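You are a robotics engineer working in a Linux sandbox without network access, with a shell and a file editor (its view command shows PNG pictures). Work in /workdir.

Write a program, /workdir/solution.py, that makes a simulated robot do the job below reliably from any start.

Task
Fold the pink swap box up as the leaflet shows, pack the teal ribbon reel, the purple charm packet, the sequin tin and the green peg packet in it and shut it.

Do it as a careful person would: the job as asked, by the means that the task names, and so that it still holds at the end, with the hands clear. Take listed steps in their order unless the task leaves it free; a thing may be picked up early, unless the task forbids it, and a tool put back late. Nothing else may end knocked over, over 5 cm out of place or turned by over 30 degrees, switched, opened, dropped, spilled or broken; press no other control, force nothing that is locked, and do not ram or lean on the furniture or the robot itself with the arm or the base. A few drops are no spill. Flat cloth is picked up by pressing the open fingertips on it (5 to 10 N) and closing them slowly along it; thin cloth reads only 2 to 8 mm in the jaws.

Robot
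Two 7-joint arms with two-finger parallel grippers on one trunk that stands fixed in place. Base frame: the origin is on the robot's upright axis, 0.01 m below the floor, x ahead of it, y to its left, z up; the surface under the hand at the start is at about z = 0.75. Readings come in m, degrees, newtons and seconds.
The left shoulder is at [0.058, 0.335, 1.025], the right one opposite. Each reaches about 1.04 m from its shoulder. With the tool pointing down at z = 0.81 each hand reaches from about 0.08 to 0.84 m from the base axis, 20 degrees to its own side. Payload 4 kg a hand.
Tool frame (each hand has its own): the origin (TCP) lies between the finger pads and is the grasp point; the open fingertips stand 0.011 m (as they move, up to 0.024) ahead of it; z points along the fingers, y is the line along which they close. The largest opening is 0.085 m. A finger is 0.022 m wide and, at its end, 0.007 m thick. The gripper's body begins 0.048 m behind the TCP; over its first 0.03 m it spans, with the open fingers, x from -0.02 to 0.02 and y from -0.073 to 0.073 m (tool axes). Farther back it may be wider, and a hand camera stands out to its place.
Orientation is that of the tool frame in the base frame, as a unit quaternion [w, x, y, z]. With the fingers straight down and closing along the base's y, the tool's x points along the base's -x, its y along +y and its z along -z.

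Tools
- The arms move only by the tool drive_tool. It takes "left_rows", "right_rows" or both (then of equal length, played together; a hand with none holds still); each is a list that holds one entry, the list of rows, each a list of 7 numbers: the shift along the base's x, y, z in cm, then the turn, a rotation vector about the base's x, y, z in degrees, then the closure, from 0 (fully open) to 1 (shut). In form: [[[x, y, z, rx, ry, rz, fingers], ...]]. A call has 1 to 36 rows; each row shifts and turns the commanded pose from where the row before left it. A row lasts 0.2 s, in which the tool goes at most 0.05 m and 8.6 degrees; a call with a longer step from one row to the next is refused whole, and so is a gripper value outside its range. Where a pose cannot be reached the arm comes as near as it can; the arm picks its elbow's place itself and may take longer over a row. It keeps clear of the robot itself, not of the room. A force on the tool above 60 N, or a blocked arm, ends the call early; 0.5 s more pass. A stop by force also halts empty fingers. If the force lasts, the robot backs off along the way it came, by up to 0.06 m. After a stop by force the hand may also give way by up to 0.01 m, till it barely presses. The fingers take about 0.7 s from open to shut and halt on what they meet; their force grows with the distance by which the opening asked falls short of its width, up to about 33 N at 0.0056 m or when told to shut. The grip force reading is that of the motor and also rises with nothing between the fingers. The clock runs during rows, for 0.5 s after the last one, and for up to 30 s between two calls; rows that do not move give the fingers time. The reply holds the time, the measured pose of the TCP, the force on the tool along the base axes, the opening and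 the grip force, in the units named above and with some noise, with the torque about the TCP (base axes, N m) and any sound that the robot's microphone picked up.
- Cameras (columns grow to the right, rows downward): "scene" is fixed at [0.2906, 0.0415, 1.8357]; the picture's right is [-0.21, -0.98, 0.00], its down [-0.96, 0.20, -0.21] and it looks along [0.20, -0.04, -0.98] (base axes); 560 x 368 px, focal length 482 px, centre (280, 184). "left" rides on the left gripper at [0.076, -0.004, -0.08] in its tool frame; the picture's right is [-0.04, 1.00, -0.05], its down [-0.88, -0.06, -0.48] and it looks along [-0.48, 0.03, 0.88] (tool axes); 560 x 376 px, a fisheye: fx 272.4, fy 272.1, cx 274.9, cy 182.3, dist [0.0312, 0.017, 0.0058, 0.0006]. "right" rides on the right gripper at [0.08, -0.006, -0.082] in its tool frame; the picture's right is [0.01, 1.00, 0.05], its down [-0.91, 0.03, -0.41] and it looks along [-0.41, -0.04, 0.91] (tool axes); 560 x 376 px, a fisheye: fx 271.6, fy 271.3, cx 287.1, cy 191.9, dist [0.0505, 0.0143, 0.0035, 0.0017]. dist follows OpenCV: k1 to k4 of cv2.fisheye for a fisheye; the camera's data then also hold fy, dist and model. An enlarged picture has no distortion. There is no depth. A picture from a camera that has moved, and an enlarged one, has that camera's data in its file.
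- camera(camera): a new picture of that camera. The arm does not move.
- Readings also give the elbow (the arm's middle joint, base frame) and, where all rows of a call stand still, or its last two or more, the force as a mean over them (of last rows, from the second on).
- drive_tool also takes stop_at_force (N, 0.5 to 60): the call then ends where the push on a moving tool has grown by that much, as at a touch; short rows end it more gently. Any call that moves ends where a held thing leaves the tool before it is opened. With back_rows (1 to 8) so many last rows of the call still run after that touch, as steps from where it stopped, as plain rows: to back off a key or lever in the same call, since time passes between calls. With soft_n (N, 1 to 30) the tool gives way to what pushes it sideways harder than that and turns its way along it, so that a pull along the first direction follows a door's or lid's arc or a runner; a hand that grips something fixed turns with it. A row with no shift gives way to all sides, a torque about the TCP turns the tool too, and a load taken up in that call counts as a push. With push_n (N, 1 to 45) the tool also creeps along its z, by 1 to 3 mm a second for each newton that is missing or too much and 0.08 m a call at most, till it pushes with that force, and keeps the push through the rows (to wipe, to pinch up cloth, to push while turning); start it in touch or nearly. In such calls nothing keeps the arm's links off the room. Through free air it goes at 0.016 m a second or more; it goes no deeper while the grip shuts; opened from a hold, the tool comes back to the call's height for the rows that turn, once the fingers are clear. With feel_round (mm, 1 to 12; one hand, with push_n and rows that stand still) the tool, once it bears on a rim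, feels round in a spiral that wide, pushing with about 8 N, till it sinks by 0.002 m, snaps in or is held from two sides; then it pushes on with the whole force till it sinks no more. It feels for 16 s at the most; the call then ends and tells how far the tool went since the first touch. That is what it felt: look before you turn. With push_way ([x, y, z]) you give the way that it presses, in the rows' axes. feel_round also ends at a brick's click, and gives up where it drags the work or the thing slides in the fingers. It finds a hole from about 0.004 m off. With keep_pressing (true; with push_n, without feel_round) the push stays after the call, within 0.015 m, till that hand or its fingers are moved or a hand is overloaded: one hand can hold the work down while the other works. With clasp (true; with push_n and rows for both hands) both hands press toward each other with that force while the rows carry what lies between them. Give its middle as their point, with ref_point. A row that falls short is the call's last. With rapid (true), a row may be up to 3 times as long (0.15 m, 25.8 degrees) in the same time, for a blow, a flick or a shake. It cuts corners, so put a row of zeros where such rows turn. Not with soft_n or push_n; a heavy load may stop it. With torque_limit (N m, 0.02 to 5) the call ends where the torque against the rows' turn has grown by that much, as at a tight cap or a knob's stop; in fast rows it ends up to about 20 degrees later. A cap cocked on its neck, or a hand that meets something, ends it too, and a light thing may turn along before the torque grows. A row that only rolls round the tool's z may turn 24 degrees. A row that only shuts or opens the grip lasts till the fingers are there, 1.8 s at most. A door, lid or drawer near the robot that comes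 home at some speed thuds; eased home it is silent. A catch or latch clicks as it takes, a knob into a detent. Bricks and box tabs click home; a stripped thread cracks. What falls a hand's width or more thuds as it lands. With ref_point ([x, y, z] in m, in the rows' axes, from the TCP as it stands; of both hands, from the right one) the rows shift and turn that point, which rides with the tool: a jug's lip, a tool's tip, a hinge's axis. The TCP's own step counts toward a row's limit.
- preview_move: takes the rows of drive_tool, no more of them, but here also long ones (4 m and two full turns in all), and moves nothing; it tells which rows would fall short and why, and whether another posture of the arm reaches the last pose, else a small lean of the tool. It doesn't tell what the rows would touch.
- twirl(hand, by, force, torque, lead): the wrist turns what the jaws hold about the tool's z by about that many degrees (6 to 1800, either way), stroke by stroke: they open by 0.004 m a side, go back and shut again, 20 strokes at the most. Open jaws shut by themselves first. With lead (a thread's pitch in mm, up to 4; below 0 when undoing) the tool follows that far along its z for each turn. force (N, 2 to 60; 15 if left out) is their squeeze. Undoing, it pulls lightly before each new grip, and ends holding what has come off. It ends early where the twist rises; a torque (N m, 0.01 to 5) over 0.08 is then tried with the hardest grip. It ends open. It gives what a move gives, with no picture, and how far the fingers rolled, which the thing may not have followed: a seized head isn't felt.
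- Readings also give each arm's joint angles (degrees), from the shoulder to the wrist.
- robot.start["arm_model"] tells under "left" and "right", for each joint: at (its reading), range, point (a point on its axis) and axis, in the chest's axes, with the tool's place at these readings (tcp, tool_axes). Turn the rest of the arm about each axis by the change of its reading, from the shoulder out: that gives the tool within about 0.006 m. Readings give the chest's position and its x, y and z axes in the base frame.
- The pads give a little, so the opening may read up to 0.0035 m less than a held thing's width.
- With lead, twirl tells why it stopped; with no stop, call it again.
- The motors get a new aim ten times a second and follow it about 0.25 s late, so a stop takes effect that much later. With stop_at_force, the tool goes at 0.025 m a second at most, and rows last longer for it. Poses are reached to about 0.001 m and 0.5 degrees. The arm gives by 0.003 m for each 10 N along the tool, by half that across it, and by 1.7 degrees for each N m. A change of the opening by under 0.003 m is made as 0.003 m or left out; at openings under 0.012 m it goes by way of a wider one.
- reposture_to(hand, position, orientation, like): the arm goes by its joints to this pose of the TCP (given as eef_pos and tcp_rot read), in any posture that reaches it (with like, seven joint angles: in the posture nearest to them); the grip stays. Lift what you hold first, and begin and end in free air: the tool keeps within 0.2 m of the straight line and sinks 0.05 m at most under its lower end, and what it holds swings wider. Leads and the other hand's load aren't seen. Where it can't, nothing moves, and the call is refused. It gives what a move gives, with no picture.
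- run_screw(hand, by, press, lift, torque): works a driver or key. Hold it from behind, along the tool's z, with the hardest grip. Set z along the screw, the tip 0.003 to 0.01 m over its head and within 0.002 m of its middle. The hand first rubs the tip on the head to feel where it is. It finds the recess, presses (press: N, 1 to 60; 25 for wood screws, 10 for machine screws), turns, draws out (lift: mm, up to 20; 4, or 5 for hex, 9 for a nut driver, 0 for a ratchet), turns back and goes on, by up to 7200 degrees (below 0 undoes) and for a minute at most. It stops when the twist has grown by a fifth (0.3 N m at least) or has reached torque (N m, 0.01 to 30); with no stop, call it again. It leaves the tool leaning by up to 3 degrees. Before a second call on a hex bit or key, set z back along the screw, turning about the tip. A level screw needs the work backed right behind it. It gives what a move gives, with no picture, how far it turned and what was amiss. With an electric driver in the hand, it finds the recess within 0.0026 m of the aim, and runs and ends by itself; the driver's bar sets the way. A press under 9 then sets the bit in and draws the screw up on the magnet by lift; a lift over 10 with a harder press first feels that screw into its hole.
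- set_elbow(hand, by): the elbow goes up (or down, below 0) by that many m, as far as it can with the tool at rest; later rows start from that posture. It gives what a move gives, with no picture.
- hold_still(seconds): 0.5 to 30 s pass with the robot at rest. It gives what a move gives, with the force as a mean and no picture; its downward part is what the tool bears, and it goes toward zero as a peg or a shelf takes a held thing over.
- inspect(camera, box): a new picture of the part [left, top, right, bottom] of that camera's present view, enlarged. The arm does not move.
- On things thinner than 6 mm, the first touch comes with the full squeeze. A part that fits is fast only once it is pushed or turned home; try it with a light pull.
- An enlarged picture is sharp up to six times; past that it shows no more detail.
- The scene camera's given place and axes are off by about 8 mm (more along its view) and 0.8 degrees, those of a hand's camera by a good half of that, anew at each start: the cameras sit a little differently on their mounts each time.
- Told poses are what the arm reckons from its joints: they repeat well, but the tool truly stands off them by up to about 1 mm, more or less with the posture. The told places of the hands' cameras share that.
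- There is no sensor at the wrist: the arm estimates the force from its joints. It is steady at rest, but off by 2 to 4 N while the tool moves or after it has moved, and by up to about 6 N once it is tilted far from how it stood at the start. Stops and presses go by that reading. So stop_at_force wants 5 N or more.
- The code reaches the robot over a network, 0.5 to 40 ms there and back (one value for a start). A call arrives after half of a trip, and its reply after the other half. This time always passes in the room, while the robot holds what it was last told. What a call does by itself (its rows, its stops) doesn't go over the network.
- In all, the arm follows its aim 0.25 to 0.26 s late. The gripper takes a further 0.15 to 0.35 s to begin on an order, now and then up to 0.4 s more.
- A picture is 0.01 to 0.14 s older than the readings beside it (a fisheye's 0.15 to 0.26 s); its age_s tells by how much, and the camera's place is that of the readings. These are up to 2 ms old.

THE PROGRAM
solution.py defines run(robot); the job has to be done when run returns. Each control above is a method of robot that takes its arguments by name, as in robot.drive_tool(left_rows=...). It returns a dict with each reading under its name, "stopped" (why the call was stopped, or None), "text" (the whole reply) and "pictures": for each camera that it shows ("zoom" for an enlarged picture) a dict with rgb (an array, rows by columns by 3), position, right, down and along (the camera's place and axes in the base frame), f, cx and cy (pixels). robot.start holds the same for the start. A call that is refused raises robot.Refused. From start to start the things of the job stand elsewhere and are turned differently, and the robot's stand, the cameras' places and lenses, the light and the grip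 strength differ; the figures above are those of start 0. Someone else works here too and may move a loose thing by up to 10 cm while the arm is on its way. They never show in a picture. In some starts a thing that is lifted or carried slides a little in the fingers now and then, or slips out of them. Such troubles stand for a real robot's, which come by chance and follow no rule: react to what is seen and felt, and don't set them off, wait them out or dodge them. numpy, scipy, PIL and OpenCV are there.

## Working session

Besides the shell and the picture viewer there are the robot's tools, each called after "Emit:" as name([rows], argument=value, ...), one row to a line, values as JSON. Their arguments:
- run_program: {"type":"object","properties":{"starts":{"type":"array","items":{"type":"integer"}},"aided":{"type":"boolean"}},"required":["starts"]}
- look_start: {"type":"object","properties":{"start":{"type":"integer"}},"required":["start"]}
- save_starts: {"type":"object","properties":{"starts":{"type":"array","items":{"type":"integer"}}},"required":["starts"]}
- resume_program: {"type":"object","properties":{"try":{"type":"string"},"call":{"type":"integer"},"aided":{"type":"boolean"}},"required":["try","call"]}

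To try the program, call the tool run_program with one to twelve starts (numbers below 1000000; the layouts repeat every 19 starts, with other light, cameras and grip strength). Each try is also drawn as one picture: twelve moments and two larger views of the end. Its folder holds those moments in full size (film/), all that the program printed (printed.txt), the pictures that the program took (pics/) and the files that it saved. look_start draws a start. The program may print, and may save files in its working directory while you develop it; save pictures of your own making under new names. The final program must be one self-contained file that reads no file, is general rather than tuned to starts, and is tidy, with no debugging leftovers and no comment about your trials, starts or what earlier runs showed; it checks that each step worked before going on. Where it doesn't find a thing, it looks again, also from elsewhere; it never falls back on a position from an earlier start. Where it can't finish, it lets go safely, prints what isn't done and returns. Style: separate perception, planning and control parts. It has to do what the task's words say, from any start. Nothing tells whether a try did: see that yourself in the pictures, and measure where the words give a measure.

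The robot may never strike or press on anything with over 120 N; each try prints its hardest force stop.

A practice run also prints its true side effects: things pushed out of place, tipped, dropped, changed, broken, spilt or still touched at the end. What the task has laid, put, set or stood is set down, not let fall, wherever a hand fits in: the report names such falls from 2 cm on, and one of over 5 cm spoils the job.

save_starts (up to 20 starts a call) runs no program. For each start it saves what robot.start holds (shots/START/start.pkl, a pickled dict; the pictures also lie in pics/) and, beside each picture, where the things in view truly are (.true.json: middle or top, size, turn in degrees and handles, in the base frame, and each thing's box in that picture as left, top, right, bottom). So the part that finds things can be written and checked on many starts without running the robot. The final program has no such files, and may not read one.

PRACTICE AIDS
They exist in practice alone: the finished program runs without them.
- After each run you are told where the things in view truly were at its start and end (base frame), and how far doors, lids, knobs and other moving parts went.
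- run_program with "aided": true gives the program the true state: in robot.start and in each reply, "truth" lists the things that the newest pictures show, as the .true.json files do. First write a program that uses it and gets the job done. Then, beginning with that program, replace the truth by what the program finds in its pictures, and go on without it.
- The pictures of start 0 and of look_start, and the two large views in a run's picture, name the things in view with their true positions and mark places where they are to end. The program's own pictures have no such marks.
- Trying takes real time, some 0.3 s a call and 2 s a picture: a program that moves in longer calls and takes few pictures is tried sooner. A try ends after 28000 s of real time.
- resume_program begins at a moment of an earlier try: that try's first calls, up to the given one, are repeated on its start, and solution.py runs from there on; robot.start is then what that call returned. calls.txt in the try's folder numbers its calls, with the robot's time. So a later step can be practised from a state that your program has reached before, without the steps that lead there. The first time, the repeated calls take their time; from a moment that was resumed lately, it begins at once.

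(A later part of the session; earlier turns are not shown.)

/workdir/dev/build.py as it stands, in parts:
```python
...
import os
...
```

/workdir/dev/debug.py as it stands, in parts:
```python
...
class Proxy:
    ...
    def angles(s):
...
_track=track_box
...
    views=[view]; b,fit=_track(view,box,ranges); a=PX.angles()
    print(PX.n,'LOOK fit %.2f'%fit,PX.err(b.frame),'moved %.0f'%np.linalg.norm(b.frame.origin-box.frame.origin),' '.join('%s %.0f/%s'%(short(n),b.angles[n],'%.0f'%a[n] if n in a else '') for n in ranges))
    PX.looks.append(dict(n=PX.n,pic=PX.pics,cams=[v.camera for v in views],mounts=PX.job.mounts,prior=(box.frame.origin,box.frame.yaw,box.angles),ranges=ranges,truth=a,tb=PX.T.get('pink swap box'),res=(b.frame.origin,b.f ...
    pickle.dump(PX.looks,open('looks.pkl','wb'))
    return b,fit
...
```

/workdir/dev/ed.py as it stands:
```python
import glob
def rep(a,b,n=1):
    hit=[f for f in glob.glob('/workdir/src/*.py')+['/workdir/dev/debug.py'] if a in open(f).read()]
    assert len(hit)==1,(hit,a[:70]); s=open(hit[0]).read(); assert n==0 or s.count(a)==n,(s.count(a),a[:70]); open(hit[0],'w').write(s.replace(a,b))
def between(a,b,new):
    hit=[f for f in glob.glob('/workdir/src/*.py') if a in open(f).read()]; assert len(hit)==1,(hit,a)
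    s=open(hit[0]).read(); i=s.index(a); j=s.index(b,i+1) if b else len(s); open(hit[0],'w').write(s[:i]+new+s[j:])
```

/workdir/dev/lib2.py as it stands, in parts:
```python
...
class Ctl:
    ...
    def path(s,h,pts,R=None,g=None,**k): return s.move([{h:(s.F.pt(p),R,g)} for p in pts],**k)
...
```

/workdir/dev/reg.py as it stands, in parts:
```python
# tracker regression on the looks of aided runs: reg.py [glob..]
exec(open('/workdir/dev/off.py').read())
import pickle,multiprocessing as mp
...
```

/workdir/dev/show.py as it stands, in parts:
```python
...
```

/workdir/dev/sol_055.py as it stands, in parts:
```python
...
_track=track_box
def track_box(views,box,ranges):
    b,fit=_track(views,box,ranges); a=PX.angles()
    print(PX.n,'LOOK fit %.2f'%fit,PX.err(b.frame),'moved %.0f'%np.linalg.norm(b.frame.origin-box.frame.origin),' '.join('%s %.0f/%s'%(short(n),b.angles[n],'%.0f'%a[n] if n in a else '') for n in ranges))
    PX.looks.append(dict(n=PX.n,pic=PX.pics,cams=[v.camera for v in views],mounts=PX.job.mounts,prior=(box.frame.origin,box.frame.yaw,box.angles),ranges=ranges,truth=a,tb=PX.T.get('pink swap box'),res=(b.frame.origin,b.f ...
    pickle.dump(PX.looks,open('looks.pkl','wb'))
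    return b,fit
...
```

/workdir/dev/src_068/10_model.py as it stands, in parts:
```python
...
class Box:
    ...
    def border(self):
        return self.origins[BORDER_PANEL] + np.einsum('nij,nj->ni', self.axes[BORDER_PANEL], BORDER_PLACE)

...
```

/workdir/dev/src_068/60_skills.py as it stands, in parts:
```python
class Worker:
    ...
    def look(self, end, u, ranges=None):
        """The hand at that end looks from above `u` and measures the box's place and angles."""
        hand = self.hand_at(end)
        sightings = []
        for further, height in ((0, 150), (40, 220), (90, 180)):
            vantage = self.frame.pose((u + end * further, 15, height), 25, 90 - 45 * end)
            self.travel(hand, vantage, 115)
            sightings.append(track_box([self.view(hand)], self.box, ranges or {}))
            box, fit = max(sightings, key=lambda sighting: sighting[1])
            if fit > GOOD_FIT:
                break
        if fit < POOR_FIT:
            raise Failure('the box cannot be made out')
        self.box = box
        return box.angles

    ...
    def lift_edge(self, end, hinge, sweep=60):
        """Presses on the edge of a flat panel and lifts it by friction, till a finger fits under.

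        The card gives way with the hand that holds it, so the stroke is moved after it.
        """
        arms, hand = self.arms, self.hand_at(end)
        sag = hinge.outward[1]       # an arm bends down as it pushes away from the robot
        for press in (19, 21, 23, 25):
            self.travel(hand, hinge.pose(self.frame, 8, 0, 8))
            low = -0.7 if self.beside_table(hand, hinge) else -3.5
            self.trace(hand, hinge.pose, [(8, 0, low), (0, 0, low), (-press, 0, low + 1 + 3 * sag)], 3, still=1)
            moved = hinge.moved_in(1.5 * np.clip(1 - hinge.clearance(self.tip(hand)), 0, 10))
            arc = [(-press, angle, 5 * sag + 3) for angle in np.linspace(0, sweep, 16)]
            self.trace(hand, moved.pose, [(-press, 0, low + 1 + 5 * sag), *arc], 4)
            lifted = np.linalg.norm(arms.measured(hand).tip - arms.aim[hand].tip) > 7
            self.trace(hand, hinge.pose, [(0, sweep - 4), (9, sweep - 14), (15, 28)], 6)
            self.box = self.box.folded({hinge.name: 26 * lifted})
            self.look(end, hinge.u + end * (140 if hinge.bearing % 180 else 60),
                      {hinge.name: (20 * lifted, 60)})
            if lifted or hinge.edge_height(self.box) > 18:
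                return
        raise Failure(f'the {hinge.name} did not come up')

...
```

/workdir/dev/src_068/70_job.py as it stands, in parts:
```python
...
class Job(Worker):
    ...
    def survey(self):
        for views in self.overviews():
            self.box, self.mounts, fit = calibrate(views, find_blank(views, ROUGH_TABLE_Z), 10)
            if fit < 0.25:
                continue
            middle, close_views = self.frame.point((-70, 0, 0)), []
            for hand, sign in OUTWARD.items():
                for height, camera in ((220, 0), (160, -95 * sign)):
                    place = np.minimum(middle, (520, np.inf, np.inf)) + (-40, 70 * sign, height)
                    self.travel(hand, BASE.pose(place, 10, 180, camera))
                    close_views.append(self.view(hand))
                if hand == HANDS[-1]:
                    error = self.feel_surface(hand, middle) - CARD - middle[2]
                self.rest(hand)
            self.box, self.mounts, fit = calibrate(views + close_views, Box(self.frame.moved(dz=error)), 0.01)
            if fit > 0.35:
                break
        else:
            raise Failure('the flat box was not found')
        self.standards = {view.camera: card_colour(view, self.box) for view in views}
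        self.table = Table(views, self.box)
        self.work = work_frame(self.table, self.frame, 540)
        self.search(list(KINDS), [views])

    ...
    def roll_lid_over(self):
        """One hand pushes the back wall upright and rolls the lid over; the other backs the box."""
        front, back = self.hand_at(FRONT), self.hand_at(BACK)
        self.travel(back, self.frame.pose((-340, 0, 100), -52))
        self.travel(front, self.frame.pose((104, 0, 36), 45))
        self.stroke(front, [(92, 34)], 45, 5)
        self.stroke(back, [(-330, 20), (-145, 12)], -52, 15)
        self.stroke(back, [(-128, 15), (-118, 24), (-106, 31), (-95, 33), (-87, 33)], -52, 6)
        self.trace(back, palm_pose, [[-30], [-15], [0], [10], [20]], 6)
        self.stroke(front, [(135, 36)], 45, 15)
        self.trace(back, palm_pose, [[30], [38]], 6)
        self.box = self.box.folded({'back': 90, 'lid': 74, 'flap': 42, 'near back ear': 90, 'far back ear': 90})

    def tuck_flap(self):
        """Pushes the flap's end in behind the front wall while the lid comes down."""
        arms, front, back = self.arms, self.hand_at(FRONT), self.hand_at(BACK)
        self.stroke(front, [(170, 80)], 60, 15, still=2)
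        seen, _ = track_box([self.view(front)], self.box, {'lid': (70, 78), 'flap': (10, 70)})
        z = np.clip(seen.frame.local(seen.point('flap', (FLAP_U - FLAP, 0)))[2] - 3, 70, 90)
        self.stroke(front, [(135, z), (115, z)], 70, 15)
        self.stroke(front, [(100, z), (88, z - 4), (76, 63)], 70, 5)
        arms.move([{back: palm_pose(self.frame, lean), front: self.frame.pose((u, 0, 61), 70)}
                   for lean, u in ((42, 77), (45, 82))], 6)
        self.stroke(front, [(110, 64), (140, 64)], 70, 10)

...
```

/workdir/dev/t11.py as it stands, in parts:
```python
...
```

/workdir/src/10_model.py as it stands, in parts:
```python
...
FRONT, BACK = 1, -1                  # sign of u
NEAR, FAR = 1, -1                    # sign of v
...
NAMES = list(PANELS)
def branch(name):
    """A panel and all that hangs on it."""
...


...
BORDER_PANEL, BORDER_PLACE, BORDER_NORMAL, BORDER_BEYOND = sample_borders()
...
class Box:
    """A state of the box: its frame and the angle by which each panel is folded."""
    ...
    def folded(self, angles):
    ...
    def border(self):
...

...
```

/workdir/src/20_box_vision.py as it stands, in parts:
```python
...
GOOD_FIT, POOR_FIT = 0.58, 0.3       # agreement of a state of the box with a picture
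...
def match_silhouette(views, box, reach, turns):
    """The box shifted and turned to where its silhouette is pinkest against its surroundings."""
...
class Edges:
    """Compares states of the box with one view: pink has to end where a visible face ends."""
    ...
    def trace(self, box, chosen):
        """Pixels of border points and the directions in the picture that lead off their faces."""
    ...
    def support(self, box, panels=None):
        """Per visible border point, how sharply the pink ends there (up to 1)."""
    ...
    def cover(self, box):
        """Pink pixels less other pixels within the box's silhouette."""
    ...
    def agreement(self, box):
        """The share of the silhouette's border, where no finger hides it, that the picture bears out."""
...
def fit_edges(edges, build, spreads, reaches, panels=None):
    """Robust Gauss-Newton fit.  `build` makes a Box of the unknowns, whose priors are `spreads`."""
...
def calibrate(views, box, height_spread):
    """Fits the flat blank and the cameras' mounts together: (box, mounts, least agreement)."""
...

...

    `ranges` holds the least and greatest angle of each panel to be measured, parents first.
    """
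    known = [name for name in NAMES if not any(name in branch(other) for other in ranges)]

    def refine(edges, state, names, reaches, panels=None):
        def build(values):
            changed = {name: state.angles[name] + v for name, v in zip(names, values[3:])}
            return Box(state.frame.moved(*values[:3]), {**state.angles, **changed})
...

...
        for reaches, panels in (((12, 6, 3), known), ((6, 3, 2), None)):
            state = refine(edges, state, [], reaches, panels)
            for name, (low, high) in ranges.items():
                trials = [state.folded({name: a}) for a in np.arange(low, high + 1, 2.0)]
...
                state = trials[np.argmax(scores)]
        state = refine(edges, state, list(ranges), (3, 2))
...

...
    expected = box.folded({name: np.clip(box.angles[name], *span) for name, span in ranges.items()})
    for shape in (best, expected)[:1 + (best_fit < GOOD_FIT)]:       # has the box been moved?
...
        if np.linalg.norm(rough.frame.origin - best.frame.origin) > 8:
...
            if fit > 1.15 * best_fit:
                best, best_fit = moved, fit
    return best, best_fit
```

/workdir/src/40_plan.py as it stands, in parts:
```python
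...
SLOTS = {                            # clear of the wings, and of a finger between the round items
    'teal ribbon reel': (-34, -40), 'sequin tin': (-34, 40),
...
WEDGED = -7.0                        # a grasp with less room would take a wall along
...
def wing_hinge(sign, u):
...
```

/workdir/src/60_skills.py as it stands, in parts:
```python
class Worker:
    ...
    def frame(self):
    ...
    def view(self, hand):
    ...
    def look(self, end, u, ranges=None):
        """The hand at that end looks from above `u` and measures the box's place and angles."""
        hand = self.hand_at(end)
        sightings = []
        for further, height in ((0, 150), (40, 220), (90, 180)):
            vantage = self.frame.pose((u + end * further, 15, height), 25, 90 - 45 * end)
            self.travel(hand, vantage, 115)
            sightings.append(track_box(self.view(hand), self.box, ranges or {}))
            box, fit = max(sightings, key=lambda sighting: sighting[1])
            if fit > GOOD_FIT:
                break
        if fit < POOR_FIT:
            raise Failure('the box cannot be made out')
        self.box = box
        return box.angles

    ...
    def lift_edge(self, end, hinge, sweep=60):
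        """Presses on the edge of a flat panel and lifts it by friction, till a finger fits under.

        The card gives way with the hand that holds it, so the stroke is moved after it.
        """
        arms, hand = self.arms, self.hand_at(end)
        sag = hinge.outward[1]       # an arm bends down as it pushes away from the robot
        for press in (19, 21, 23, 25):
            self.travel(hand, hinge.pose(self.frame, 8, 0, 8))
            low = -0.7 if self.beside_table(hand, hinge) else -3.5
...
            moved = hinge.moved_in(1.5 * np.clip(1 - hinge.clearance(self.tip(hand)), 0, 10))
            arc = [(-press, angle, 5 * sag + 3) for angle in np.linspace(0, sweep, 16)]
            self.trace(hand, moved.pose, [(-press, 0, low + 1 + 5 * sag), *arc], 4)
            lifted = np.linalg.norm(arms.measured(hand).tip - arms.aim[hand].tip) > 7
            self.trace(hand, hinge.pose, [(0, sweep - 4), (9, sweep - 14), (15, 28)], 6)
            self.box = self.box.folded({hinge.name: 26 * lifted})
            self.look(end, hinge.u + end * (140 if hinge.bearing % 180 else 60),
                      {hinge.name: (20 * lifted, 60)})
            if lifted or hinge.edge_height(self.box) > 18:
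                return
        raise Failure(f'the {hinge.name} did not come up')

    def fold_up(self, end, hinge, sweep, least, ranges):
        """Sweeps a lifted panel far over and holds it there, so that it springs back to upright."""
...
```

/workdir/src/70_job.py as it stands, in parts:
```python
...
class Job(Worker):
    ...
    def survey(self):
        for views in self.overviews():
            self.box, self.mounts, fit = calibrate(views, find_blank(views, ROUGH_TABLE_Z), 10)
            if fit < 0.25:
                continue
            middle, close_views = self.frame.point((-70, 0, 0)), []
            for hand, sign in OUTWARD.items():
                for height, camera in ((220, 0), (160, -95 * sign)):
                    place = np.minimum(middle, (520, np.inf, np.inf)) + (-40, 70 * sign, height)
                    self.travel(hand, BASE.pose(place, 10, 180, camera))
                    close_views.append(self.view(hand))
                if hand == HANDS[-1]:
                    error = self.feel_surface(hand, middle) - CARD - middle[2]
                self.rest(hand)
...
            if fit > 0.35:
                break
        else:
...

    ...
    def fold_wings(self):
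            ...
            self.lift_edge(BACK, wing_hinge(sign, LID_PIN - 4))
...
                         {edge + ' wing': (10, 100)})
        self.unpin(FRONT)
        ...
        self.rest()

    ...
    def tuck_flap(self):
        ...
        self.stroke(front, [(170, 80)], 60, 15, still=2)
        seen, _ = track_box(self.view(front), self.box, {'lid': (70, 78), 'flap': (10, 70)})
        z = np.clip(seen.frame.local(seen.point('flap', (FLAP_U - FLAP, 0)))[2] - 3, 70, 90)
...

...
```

```bash
cd /workdir && cat > /tmp/e.py <<'E'
import sys; sys.path.insert(0,'/workdir/dev')
from ed import *
rep("""(-34, -39), 'sequin tin': (-34, 41),
    'purple charm packet': (32, -33), 'green peg packet': (32, 35)}""","""(-34, -40), 'sequin tin': (-34, 40),
    'purple charm packet': (32, -34), 'green peg packet': (32, 34)}""")
between("def track_box",None,'''def track_box(view, box, ranges):
    """The box's present state and its agreement with the view.

    `ranges` holds the least and greatest angle of each panel to be measured, parents first.
    """
    known = [name for name in NAMES if not any(name in branch(other) for other in ranges)]

    def refine(edges, state, names, reaches, panels=None):
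        def build(values):
            changed = {name: state.angles[name] + v for name, v in zip(names, values[3:])}
            return Box(state.frame.moved(*values[:3]), {**state.angles, **changed})
        return fit_edges([edges], build, [3, 3, 1] + [3] * len(names), reaches, panels)[0]

    def measure(frame):
        state = Box(frame, box.angles)
        edges = Edges(view, state)
        for reaches, panels in (((12, 6, 3), known), ((6, 3, 2), None)):
            state = refine(edges, state, [], reaches, panels)
            for name, (low, high) in ranges.items():
                trials = [state.folded({name: a}) for a in np.arange(low, high + 1, 2.0)]
                scores = [edges.support(t, branch(name)).sum() + 0.1 * edges.cover(t) for t in trials]
                state = trials[np.argmax(scores)]
        state = refine(edges, state, list(ranges), (3, 2))
        return state, edges.agreement(state)

    best, best_fit = measure(box.frame)
    expected = box.folded({name: np.clip(box.angles[name], *span) for name, span in ranges.items()})
    for shape in (best, expected)[:1 + (best_fit < GOOD_FIT)]:       # has the box been moved?
        rough = match_silhouette([view], shape, 130, range(-24, 25, 6))
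        if np.linalg.norm(rough.frame.origin - best.frame.origin) > 8:
            moved, fit = measure(measure(rough.frame)[0].frame)
            if fit > 1.15 * best_fit:
                best, best_fit = moved, fit
    return best, best_fit

''')
rep("track_box([self.view(hand)], self.box","track_box(self.view(hand), self.box")
rep("track_box([self.view(front)], self.box","track_box(self.view(front), self.box")
rep("def track_box(views,box,ranges):\n    b,fit=_track(views,box,ranges);","def track_box(view,box,ranges):\n    views=[view]; b,fit=_track(view,box,ranges);")
rep("""        return self.origins[BORDER_PANEL] + np.einsum('nij,nj->ni', self.axes[BORDER_PANEL], BORDER_PLACE)""",
"""        offsets = np.einsum('nij,nj->ni', self.axes[BORDER_PANEL], BORDER_PLACE)
        return self.origins[BORDER_PANEL] + offsets""")
rep("""            self.trace(hand, hinge.pose, [(8, 0, low), (0, 0, low), (-press, 0, low + 1 + 3 * sag)], 3, still=1)""",
"""            way_in = [(8, 0, low), (0, 0, low), (-press, 0, low + 1 + 3 * sag)]
            self.trace(hand, hinge.pose, way_in, 3, still=1)""")
rep("""            self.box, self.mounts, fit = calibrate(views + close_views, Box(self.frame.moved(dz=error)), 0.01)""",
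"""            felt = Box(self.frame.moved(dz=error))
            self.box, self.mounts, fit = calibrate(views + close_views, felt, 0.01)""")
rep("""            self.fold_up(BACK, wing_hinge(sign, -235), {NEAR: 157, FAR: 160}[sign], 88, {edge + ' wing': (10, 100)})""",
"""            self.fold_up(BACK, wing_hinge(sign, -235), {NEAR: 157, FAR: 160}[sign], 88,
                         {edge + ' wing': (10, 100)})""")
rep("""        self.box = self.box.folded({'back': 90, 'lid': 74, 'flap': 42, 'near back ear': 90, 'far back ear': 90})""",
"""        self.box = self.box.folded(
            {'back': 90, 'lid': 74, 'flap': 42, 'near back ear': 90, 'far back ear': 90})""")
E
python3 /tmp/e.py; sed -i 's/track_box(\[v\]/track_box(v/' dev/reg.py dev/show.py dev/t11.py; grep -n track_box dev/smoke.py; python3 dev/build.py dev x && python3 dev/smoke.py 3 2>&1 | tail -5
```

```text
29:    G['_track' if pre else 'track_box']=track
0 ok
1 ok
2 ok
```

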